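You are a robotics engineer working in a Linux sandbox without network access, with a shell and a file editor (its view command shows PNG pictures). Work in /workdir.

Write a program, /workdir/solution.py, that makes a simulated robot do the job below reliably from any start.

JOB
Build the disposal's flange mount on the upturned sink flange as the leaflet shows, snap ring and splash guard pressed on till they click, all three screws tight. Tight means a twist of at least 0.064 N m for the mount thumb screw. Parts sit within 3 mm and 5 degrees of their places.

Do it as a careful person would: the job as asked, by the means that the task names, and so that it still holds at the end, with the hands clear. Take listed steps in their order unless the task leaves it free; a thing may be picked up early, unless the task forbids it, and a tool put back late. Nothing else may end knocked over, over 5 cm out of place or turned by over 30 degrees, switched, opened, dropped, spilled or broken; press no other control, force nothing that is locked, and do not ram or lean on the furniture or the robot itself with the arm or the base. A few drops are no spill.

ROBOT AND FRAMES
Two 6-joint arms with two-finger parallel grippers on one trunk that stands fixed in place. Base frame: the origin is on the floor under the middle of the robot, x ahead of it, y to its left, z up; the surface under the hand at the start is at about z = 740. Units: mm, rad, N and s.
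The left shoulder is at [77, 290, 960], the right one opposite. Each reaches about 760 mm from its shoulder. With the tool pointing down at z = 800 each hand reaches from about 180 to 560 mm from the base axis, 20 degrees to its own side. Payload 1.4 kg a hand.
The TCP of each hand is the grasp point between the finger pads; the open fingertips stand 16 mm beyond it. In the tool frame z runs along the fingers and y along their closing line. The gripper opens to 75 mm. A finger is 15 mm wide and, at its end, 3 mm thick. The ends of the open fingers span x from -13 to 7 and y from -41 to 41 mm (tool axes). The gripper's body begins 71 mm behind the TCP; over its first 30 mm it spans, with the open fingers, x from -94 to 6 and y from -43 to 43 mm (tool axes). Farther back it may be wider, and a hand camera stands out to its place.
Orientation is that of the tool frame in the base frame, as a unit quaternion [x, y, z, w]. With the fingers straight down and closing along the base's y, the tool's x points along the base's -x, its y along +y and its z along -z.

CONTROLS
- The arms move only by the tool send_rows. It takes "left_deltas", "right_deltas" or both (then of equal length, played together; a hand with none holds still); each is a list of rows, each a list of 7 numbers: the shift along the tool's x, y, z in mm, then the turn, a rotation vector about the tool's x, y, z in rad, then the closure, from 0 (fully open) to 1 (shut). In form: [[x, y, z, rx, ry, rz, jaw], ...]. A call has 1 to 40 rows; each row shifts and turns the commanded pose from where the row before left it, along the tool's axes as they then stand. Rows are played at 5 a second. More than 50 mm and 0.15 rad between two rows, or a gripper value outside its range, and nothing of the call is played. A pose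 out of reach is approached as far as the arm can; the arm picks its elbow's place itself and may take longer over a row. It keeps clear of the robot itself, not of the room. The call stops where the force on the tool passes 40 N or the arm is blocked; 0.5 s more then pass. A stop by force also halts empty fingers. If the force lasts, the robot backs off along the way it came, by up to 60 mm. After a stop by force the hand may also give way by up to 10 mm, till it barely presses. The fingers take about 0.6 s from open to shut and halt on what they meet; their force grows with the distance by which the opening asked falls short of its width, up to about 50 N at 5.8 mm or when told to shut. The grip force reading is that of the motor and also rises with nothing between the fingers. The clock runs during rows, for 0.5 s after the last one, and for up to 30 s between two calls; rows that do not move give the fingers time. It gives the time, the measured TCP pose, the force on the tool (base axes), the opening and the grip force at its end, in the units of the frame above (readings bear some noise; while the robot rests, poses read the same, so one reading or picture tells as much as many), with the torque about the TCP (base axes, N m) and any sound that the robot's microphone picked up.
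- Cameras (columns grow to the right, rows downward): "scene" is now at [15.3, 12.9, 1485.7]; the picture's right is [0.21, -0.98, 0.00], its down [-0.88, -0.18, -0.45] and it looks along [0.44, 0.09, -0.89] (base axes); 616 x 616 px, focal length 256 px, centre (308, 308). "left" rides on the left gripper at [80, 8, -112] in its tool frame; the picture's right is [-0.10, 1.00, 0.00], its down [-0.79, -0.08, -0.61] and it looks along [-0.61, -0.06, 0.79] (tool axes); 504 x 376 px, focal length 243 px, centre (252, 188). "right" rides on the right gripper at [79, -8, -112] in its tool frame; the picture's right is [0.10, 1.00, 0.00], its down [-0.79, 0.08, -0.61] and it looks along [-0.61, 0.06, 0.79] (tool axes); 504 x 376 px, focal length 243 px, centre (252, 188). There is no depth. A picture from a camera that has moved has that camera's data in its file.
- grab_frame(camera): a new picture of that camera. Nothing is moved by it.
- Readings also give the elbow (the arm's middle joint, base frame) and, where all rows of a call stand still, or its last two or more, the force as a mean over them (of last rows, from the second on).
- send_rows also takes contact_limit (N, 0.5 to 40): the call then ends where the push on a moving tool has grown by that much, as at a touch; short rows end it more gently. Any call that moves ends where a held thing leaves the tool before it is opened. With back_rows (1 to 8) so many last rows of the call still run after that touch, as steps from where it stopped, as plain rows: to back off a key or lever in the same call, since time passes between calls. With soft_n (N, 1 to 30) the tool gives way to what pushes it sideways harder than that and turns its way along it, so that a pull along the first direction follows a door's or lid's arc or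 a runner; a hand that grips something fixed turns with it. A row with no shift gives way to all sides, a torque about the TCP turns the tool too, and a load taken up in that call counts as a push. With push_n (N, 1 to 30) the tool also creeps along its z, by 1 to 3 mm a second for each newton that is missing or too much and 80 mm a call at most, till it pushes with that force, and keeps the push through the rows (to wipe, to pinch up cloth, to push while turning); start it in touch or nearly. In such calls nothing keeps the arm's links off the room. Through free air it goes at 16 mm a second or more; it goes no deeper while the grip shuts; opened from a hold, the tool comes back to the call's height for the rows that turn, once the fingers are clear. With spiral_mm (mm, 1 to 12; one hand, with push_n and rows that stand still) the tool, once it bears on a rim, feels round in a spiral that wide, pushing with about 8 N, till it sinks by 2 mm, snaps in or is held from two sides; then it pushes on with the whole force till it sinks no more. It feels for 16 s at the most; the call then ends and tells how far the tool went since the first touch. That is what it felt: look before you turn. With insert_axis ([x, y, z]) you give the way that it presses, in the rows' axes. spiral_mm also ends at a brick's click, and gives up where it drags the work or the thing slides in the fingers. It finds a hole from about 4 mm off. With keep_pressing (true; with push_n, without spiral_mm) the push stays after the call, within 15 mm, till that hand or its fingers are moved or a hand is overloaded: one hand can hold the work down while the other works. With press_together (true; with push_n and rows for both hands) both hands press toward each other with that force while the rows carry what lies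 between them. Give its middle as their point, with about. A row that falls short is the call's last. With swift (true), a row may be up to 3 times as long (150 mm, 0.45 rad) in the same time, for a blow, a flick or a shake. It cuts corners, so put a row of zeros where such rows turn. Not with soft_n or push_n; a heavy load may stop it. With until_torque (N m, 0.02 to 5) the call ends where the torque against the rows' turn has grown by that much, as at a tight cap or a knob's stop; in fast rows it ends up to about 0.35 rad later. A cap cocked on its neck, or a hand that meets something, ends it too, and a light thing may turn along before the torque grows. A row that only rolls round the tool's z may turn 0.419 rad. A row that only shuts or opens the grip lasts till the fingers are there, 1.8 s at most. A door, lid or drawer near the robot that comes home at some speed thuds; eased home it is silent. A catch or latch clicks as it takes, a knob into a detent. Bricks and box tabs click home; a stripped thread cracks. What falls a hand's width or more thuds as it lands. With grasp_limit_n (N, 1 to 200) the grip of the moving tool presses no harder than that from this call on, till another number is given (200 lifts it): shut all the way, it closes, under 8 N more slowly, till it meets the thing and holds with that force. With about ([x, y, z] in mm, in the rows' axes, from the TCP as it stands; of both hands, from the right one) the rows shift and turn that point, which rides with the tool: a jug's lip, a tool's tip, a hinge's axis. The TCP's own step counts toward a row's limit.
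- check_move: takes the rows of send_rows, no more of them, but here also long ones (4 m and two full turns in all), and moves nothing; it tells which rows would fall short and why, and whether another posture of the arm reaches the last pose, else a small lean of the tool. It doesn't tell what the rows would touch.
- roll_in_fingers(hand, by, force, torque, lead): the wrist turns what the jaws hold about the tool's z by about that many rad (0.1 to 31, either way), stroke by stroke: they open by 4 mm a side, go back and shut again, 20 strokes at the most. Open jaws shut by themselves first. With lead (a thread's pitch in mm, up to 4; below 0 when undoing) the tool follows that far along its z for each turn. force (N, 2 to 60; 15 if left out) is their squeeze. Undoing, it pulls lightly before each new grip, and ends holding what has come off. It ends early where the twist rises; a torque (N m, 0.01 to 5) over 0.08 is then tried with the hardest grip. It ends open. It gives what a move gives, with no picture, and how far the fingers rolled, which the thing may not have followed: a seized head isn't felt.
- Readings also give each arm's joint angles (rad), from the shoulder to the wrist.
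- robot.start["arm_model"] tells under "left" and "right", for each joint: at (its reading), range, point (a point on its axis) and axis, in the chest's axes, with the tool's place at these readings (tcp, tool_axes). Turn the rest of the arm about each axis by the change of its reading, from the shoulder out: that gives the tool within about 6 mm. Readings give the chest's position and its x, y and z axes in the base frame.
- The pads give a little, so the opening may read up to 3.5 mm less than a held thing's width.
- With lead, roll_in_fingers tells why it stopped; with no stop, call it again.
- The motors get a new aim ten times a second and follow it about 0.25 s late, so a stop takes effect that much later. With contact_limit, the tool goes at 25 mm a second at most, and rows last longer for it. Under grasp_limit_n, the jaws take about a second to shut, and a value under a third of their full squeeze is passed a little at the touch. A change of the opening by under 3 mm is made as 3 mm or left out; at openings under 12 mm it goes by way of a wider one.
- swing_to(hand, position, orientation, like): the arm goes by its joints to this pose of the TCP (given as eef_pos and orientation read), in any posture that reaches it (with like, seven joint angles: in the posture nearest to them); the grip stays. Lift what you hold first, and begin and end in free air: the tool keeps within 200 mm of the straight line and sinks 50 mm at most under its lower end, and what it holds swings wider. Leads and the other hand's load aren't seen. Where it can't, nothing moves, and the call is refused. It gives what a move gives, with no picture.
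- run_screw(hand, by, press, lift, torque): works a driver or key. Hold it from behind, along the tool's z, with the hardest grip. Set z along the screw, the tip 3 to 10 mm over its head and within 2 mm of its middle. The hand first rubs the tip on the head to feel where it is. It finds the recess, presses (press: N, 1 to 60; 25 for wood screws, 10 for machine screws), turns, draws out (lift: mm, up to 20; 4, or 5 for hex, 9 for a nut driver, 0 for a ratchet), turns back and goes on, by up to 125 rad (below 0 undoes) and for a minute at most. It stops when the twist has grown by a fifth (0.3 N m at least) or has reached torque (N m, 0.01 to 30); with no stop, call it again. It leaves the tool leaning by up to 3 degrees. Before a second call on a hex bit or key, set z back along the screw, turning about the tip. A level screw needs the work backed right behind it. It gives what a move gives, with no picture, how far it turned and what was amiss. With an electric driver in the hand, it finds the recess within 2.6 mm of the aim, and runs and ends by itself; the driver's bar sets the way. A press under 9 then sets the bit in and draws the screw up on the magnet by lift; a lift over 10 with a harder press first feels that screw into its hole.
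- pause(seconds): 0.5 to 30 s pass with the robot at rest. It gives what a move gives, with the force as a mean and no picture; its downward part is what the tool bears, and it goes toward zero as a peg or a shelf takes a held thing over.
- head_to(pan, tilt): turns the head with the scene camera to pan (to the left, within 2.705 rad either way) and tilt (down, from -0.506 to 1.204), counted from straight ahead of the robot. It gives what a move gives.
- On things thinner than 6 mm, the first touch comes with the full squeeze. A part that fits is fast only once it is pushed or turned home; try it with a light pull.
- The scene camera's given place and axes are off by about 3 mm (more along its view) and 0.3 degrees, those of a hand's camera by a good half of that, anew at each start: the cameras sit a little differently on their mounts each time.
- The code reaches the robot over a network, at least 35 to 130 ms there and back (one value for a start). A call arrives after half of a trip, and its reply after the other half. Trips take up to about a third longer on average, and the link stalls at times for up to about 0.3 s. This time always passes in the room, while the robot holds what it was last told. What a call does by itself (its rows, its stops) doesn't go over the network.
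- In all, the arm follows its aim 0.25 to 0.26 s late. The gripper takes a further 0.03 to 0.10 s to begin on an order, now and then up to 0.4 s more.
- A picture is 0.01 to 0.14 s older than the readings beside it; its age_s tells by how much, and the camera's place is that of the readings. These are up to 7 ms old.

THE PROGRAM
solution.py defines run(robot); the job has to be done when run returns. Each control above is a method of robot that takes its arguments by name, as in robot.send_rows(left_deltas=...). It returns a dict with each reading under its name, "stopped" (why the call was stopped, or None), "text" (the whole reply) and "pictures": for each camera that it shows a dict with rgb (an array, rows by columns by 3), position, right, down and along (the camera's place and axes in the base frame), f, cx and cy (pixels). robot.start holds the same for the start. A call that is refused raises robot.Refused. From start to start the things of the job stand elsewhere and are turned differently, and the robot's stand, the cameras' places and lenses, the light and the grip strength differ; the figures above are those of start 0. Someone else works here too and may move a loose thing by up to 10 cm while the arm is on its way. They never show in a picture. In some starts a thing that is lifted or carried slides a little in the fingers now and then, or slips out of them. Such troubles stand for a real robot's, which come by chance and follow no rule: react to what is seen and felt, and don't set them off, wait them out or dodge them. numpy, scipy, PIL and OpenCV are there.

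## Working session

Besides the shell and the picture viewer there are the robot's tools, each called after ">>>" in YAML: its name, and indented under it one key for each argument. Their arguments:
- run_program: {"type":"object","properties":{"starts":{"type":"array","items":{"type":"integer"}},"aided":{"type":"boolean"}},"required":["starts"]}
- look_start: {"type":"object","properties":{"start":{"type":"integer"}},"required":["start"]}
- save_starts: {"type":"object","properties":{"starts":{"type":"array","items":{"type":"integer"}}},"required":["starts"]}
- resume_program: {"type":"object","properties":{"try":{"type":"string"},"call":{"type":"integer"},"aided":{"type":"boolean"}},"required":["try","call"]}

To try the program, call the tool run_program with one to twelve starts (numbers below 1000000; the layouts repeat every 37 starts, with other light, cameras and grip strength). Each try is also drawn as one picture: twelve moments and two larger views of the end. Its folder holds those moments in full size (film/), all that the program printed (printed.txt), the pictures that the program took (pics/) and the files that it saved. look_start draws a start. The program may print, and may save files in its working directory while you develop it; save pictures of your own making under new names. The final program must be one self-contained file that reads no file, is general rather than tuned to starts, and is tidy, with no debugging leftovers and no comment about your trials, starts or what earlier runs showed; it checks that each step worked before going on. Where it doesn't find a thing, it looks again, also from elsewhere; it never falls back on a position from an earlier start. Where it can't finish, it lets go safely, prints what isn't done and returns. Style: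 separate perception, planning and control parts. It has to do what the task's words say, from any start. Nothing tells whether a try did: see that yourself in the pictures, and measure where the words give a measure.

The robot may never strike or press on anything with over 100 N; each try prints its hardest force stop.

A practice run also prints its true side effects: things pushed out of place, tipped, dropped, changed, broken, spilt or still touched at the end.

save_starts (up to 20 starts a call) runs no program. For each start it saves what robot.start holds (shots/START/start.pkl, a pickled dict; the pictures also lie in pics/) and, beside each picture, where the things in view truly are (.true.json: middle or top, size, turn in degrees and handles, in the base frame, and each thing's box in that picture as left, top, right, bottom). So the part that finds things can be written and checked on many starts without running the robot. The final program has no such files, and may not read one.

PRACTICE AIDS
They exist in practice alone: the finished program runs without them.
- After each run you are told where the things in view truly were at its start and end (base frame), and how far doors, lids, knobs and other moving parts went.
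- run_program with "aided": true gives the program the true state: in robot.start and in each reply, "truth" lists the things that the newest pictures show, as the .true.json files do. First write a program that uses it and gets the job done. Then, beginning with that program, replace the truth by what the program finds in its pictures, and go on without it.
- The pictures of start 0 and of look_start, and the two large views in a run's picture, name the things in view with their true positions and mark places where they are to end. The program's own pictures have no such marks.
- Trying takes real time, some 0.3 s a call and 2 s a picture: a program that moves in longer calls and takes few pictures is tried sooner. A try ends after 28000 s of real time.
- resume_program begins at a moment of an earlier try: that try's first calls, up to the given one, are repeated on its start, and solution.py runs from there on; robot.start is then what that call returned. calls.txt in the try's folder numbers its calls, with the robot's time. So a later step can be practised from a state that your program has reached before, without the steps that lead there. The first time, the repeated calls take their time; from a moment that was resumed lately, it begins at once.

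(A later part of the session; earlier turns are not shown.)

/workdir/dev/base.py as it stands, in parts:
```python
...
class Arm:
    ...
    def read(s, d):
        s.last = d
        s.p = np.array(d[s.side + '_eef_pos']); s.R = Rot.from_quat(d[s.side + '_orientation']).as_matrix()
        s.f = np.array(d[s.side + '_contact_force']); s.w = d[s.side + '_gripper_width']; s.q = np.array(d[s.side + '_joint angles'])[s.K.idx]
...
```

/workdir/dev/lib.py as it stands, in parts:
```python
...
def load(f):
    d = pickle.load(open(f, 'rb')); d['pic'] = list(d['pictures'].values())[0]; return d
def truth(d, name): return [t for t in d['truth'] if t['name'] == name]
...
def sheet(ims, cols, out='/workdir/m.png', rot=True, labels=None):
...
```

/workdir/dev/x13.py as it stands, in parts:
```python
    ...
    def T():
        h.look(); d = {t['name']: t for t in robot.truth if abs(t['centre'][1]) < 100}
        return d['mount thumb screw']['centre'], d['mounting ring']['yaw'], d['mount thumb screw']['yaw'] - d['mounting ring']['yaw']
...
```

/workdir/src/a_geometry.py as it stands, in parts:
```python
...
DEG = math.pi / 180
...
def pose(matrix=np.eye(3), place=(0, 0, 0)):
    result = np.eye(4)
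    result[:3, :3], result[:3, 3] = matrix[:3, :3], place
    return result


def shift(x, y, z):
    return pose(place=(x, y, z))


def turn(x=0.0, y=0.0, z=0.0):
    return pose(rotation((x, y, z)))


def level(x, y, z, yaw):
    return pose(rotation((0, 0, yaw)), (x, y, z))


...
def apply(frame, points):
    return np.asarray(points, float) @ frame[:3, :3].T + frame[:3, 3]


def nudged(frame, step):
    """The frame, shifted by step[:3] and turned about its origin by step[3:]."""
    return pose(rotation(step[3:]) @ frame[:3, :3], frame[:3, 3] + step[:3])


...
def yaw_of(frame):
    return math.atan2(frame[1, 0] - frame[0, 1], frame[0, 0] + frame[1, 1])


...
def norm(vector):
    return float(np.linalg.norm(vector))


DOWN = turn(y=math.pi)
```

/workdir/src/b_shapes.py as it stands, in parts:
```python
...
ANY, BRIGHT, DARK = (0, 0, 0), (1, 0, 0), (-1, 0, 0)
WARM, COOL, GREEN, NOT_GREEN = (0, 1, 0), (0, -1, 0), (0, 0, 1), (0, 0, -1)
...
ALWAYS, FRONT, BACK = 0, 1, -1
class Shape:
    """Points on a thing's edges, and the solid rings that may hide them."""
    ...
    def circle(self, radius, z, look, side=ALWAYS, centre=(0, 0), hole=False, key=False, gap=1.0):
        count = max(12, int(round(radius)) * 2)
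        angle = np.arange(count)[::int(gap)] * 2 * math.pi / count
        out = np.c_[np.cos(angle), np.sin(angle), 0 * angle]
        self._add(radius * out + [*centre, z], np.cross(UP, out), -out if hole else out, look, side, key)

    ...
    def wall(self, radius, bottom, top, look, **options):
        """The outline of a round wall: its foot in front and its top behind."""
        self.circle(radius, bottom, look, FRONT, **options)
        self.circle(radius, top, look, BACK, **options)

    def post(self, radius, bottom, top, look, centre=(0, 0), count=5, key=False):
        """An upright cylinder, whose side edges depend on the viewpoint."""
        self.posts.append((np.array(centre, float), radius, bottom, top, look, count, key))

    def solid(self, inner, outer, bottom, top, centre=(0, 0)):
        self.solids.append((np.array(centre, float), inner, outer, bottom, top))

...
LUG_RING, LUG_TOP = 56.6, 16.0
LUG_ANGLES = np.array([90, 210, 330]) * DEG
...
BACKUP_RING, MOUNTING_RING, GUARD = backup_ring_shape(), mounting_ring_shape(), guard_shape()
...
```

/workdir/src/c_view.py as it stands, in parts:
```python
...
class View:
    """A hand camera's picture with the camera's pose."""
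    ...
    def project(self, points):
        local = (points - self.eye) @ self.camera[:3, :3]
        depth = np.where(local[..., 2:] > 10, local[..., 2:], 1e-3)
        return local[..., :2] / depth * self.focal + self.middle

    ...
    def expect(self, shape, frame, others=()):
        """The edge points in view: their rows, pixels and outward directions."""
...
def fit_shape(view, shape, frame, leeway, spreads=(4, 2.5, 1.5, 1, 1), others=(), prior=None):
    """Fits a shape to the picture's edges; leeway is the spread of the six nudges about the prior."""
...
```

View /workdir/m.png

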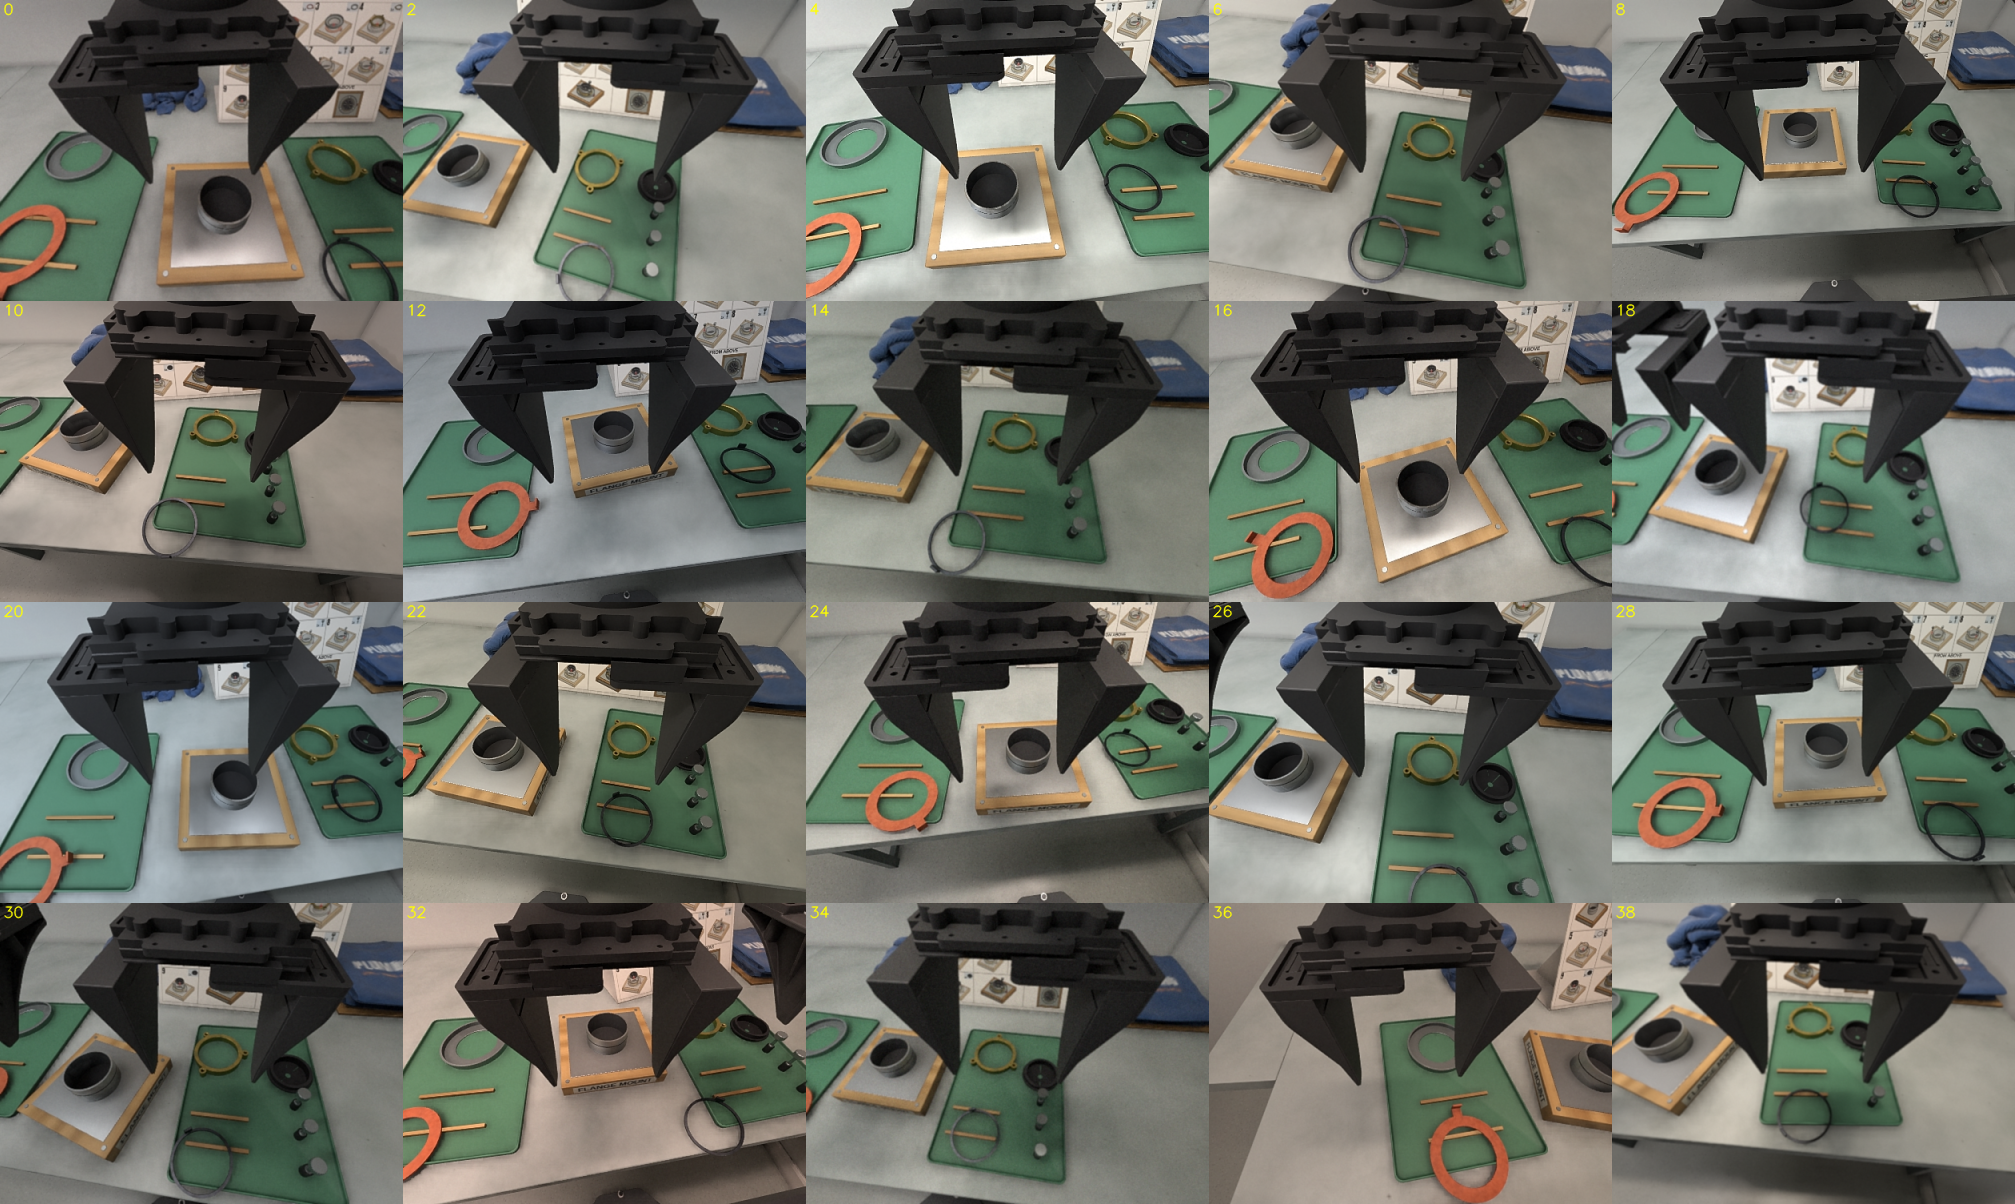

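```bash
cd /workdir; cat >> dev/lib.py <<'E'
ORIGIN = {'upturned sink flange': (0, 0, -37), 'mounting ring': (0, -6.5, -8), 'backup ring': (0, 0, -6),'fiber gasket': (-8, 0, -8), 'snap ring': (-1, 0, -7.5), 'splash guard': (0, 0, -10.5), 'mount thumb screw': (0, 0, -25.5)}
def true_frame(t): return level(*t['centre'], t['yaw'] * DEG) @ shift(*ORIGIN[t['name']])
def fmt(T): return '[%.1f %.1f %.1f | yaw %.1f tilt %.1f,%.1f]' % (*T[:3, 3], yaw_of(T if T[2, 2] > 0 else T @ DOWN) / DEG, *(T[:2, 2] * np.sign(T[2, 2]) / DEG))
def rawview(pic, side, opening):
    return View(pic, pose(Rotation.from_matrix(np.c_[pic['right'], pic['down'], pic['along']]).as_matrix(), pic['position']), side, opening)
E
cat > dev/t.py <<'E'
exec(open('/workdir/dev/lib.py').read())
ims=[];lab=[]
for run in ('009_start7','009_start17'):
  for n,name in (('snap','snap ring'),('guard','splash guard'),('mount','mounting ring')):
    for i in ((0,2,3,5,7,9) if n=='snap' else (0,3,7)):
        d=load(f'runs/{run}/{n}{i:02d}.pkl'); t=truth(d,name)
        if not t: continue
        v=rawview(d['pic'],'right',0); p=np.array(t[0]['centre']); c=v.project(p); h=int(75*v.focal/norm(p-v.eye))
        im=cv2.getRectSubPix(d['pic']['rgb'],(2*h,2*h),tuple(c)); ims.append(cv2.resize(im,(320,320),interpolation=cv2.INTER_CUBIC)); lab.append('%d'%(2*h))
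sheet(ims,6,labels=lab); print(d.keys(), d['pic'].keys())
E
python3 dev/t.py
```

```text
dict_keys(['stopped', 'text', 'taken', 'truth', 'pictures', 'side', 'p', 'R', 'q', 'cp', 'cR', 'w', 'nlog', 'pic']) dict_keys(['position', 'right', 'down', 'along', 'f', 'cx', 'cy', 'age_s', 'rgb'])
```

View /workdir/m.png

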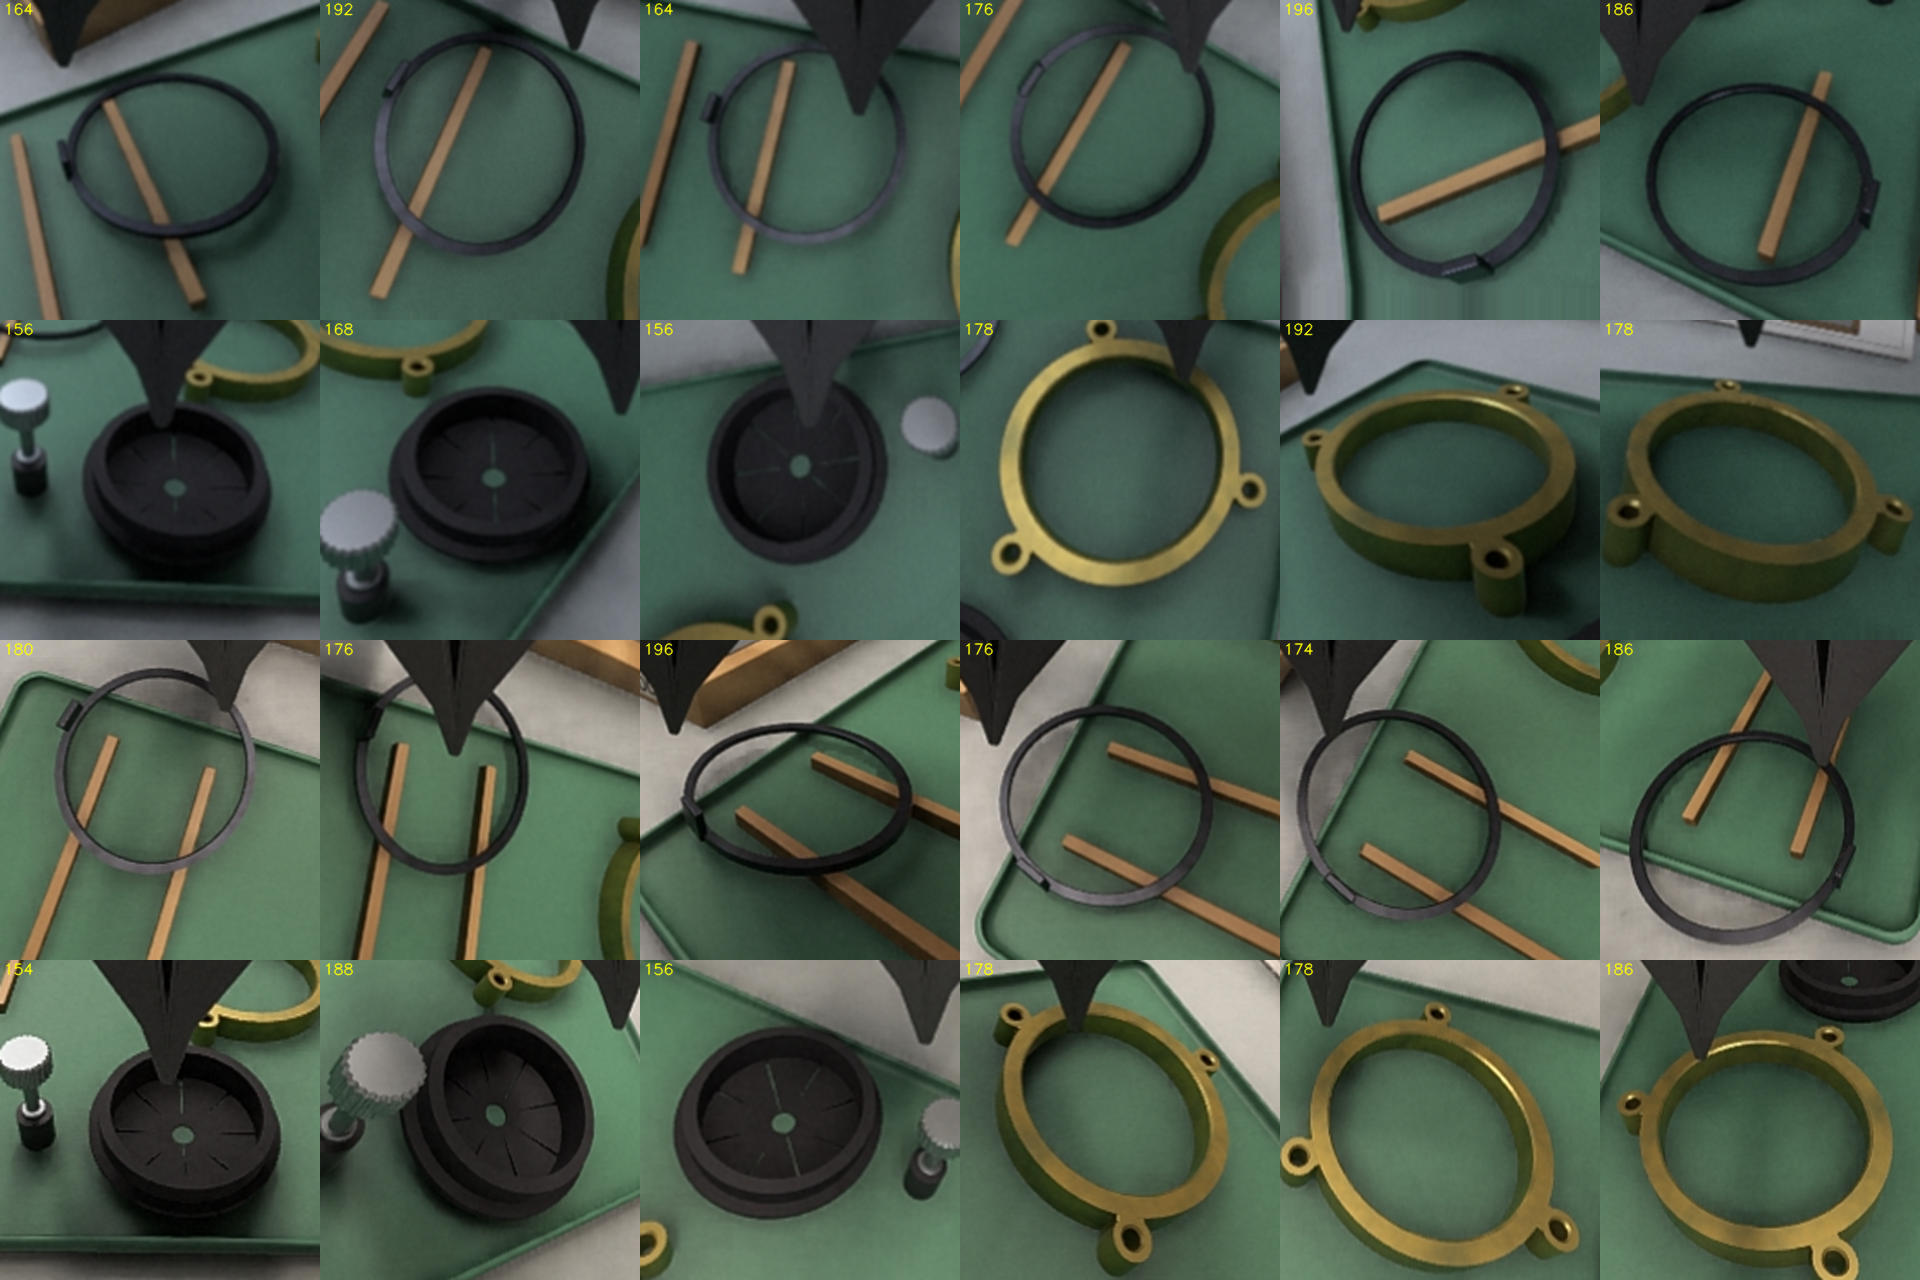

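```bash
cd /workdir; cat > dev/t.py <<'E'
exec(open('/workdir/dev/lib.py').read())
ims=[];lab=[]
for run in ('009_start7','009_start17'):
    for i in range(10):
        d=load(f'runs/{run}/mount{i:02d}.pkl'); t=truth(d,'mounting ring')
        v=rawview(d['pic'],'right',0); g=true_frame(t[0])
        f=max((fit_shape(v,MOUNTING_RING,nudged(g,np.r_[dx,dy,0,0,0,0]),[20,20,10,.08,.08,.1],(6,4,2.5,1.5,1,1)) for dx in (-12,0,12) for dy in (-12,0,12)),key=lambda f:f.support)
        print(run,i,'%.2f %.2f'%(f.support,f.key_support),fmt(f.frame))
        if i%3: continue
        for a in LUG_ANGLES:
            p=apply(f.frame@turn(z=a),(LUG_RING,0,8)); c=v.project(p); h=int(17*v.focal/norm(p-v.eye)); sc=300/(2*h)
            M=np.array([[sc,0,150-(c[0]-.5)*sc-.5],[0,sc,150-(c[1]-.5)*sc-.5]]); im=cv2.warpAffine(d['pic']['rgb'],M,(300,300),flags=cv2.INTER_CUBIC)
            im=np.clip(im*1.5,0,255).astype(np.uint8)
            rows,px,out=v.expect(MOUNTING_RING,f.frame)
            for (u,w),r in zip((px-c)*sc+150,rows): cv2.circle(im,(int(u),int(w)),2,(255,0,255),-1)
            ims.append(im)
sheet(ims,6)
E
python3 dev/t.py
```

```text
009_start7 0 0.66 0.53 [458.8 -195.8 750.2 | yaw -86.8 tilt 1.1,0.7]
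009_start7 1 0.73 0.39 [456.1 -194.8 750.8 | yaw -87.4 tilt -2.1,-1.2]
009_start7 2 0.71 0.53 [459.1 -197.3 746.6 | yaw -87.3 tilt -3.1,-2.6]
009_start7 3 0.64 0.31 [463.5 -203.4 752.5 | yaw -87.3 tilt -3.2,-1.4]
009_start7 4 0.73 0.59 [462.0 -198.5 744.7 | yaw -87.2 tilt -2.8,-1.3]
009_start7 5 0.69 0.36 [461.5 -208.4 750.5 | yaw -87.2 tilt -3.2,-0.3]
009_start7 6 0.74 0.51 [464.1 -200.7 746.7 | yaw -87.4 tilt -3.2,-1.1]
009_start7 7 0.63 0.35 [459.3 -200.4 752.0 | yaw -86.8 tilt -2.2,-0.6]
009_start7 8 0.67 0.37 [461.1 -207.8 748.9 | yaw -87.0 tilt -3.8,0.1]
009_start7 9 0.68 0.46 [458.4 -204.4 749.3 | yaw -87.1 tilt -2.6,-0.3]
009_start17 0 0.74 0.52 [509.3 -226.9 751.1 | yaw -85.0 tilt -3.4,-4.6]
009_start17 1 0.76 0.42 [507.8 -226.6 746.5 | yaw -85.8 tilt -2.7,-5.1]
009_start17 2 0.73 0.45 [509.1 -227.7 746.0 | yaw -85.0 tilt -3.1,-4.8]
009_start17 3 0.75 0.48 [508.7 -229.1 741.9 | yaw -86.7 tilt -2.9,-4.9]
009_start17 4 0.75 0.59 [511.1 -233.7 750.5 | yaw -86.2 tilt -3.9,-4.3]
009_start17 5 0.61 0.41 [506.1 -228.6 744.3 | yaw -85.2 tilt -2.8,-4.8]
009_start17 6 0.79 0.53 [508.1 -237.4 760.9 | yaw -84.5 tilt -4.9,-3.3]
009_start17 7 0.70 0.49 [510.1 -229.2 749.9 | yaw -85.6 tilt -3.5,-4.6]
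009_start17 8 0.71 0.51 [513.5 -230.6 752.5 | yaw -86.5 tilt -3.7,-4.4]
009_start17 9 0.74 0.51 [508.7 -230.2 748.3 | yaw -87.0 tilt -3.3,-4.0]
```

View /workdir/m.png

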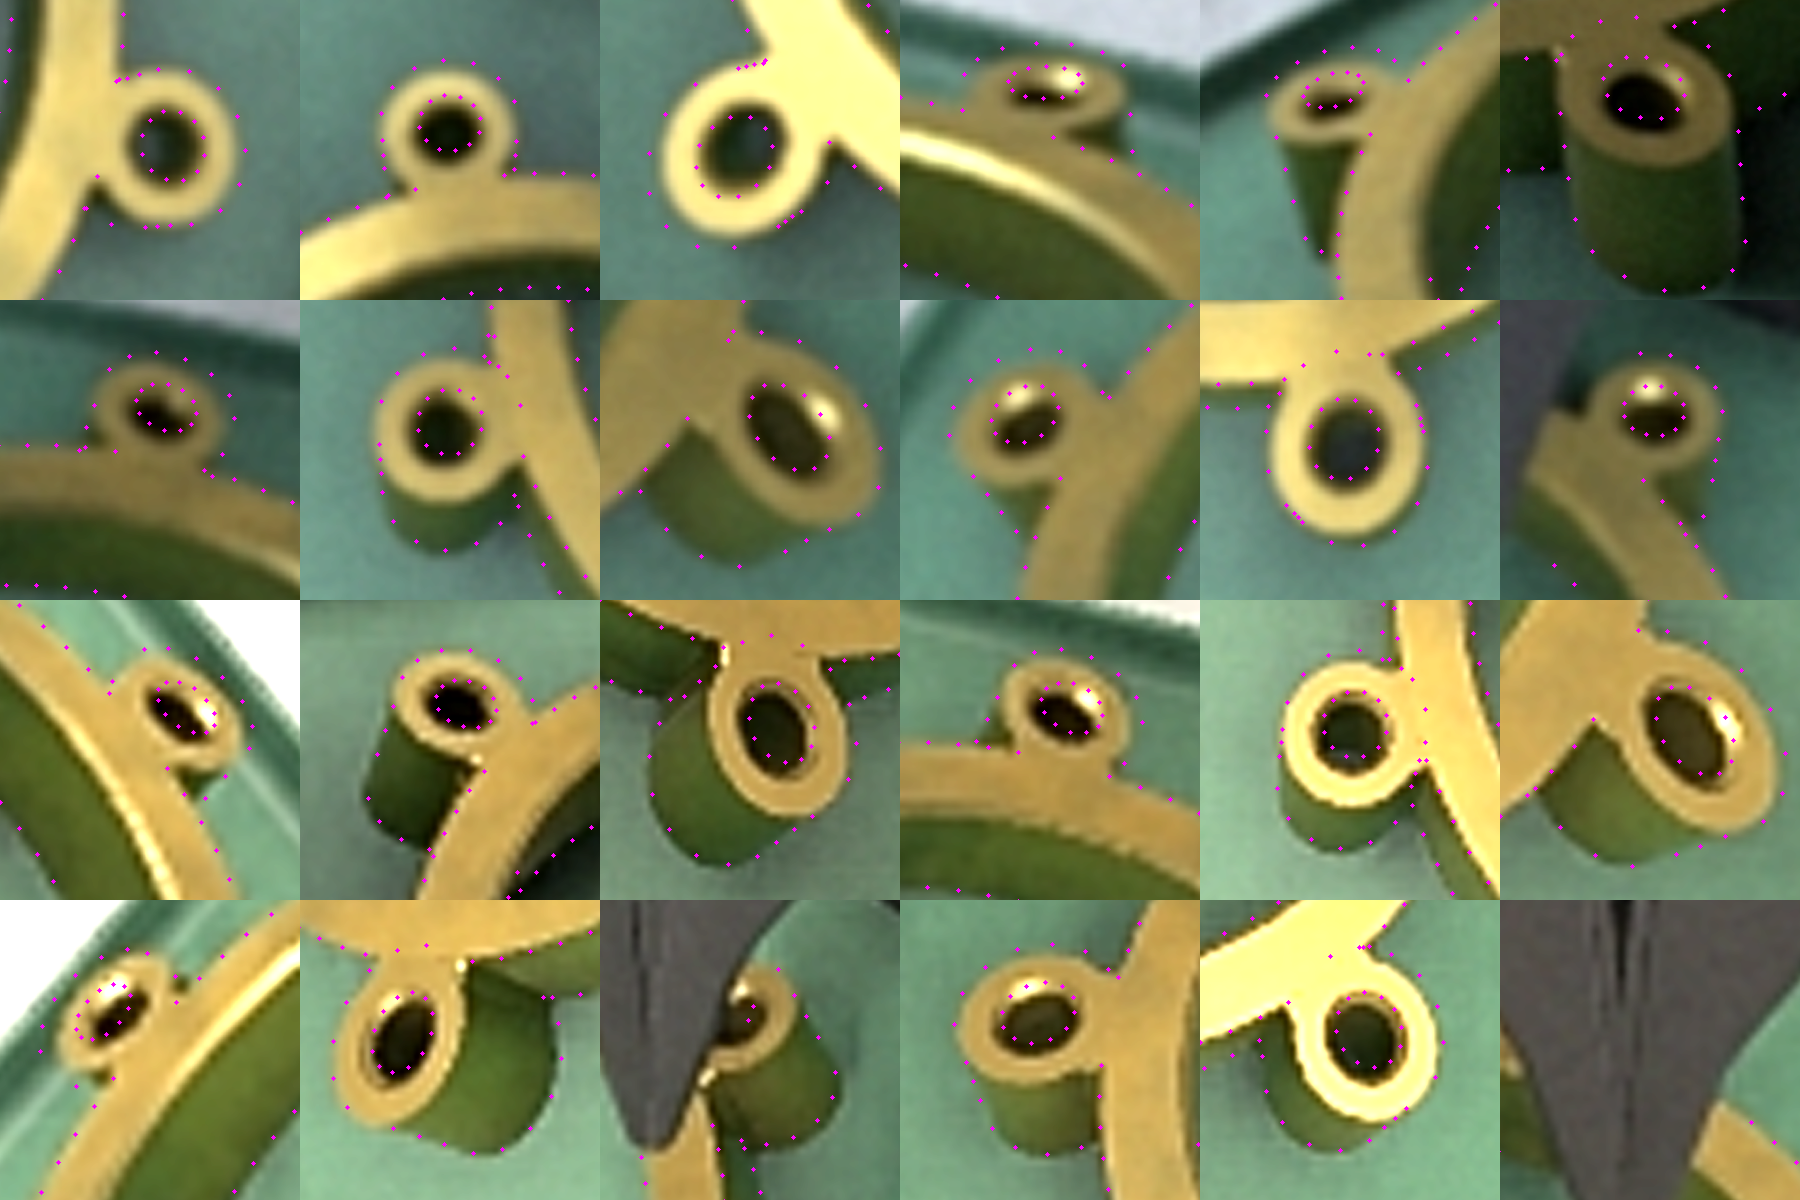

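```bash
cd /workdir; cat > dev/t.py <<'E'
exec(open('/workdir/dev/lib.py').read())
def mk(ro,ri,H,R,r,hr,hd,z0):
    shape = Shape()
    shape.wall(ro, z0, H, WARM); shape.wall(ri, z0, H, WARM, hole=True)
    shape.circle(ro, H, BRIGHT, FRONT); shape.circle(ri, H, BRIGHT, FRONT, hole=True)
    shape.solid(ri, ro, 0, H)
    for angle in LUG_ANGLES:
        centre = R * np.array([math.cos(angle), math.sin(angle)])
        shape.wall(r, z0, H, WARM, centre=centre, key=True); shape.circle(r, H, BRIGHT, FRONT, centre=centre, key=True)
        shape.circle(hr, H - hd, BRIGHT, centre=centre, hole=True, key=True)
        shape.post(r, 0, H, WARM, centre, count=3, key=True)
        shape.solid(hr+1, r, 0, H, centre)
    rad=np.hypot(*shape.rows[:,:2].T); key=shape.rows[:,13]>0
    cs=R*np.c_[np.cos(LUG_ANGLES),np.sin(LUG_ANGLES)]; dl=np.linalg.norm(shape.rows[:,None,:2]-cs,axis=2).min(1)
    shape.rows=shape.rows[np.where(key,rad>ro+.5,dl>r+.5)]
    return shape
V=[]
for run in ('009_start7','009_start17'):
    for i in range(10):
        d=load(f'runs/{run}/mount{i:02d}.pkl'); t=truth(d,'mounting ring')
        v=rawview(d['pic'],'right',0); g=true_frame(t[0])
        f=max((fit_shape(v,MOUNTING_RING,nudged(g,np.r_[dx,dy,0,0,0,0]),[20,20,10,.08,.08,.1],(6,4,2.5,1.5,1,1)) for dx in (-12,0,12) for dy in (-12,0,12)),key=lambda f:f.support)
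        V.append([v,f.frame])
print(t)
def score(p,keep=False):
    S=mk(*p); s=[]
    for e in V:
        f=fit_shape(e[0],S,e[1],[20,20,10,.08,.08,.1],(1.5,1,1)); s.append((f.support,f.key_support))
        if keep: e[1]=f.frame
    s=np.mean(s,0); return s[0]+.3*s[1],s
p=np.array([50.6,42.5,16,56.6,7,3.2,1,0.]); score(p,True); best=score(p,True)
for st in (.6,.3,.15):
  for it in range(2):
    for k in (1,2,3,4,5,6,0,7):
        if k==0: continue
        for sg in (1,-1):
            q=p.copy(); q[k]+=sg*st; s=score(q)
            if s[0]>best[0]: p=q; best=score(q,True); break
    print(p,best)
E
python3 dev/t.py
```

```text
[{'name': 'mounting ring', 'centre': [511.0, -235.0, 752.0], 'size': [112.0, 114.0, 16.0], 'yaw': -85.0, 'tilt': 0, 'foot_top_z': [744.0, 760.0]}]
[50.6 42.5 15.4 56.6  7.   3.2  1.6  0.6] (np.float64(0.9658826120341377), array([0.74, 0.74]))
[50.6 42.5 14.8 56.6  7.   3.2  1.   0.6] (np.float64(0.9778242412425087), array([0.76, 0.72]))
[50.6 42.5 14.8 56.9  7.   3.2  1.   0.6] (np.float64(0.981909592607271), array([0.76, 0.73]))
[50.6 42.5 14.8 56.9  7.   3.2  1.   0.6] (np.float64(0.981909592607271), array([0.76, 0.73]))
[50.6  42.5  14.8  56.75  7.    3.2   1.    0.6 ] (np.float64(0.9839010133792391), array([0.76, 0.73]))
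[50.6  42.5  14.8  56.75  7.    3.2   1.    0.6 ] (np.float64(0.9839010133792391), array([0.76, 0.73]))
```

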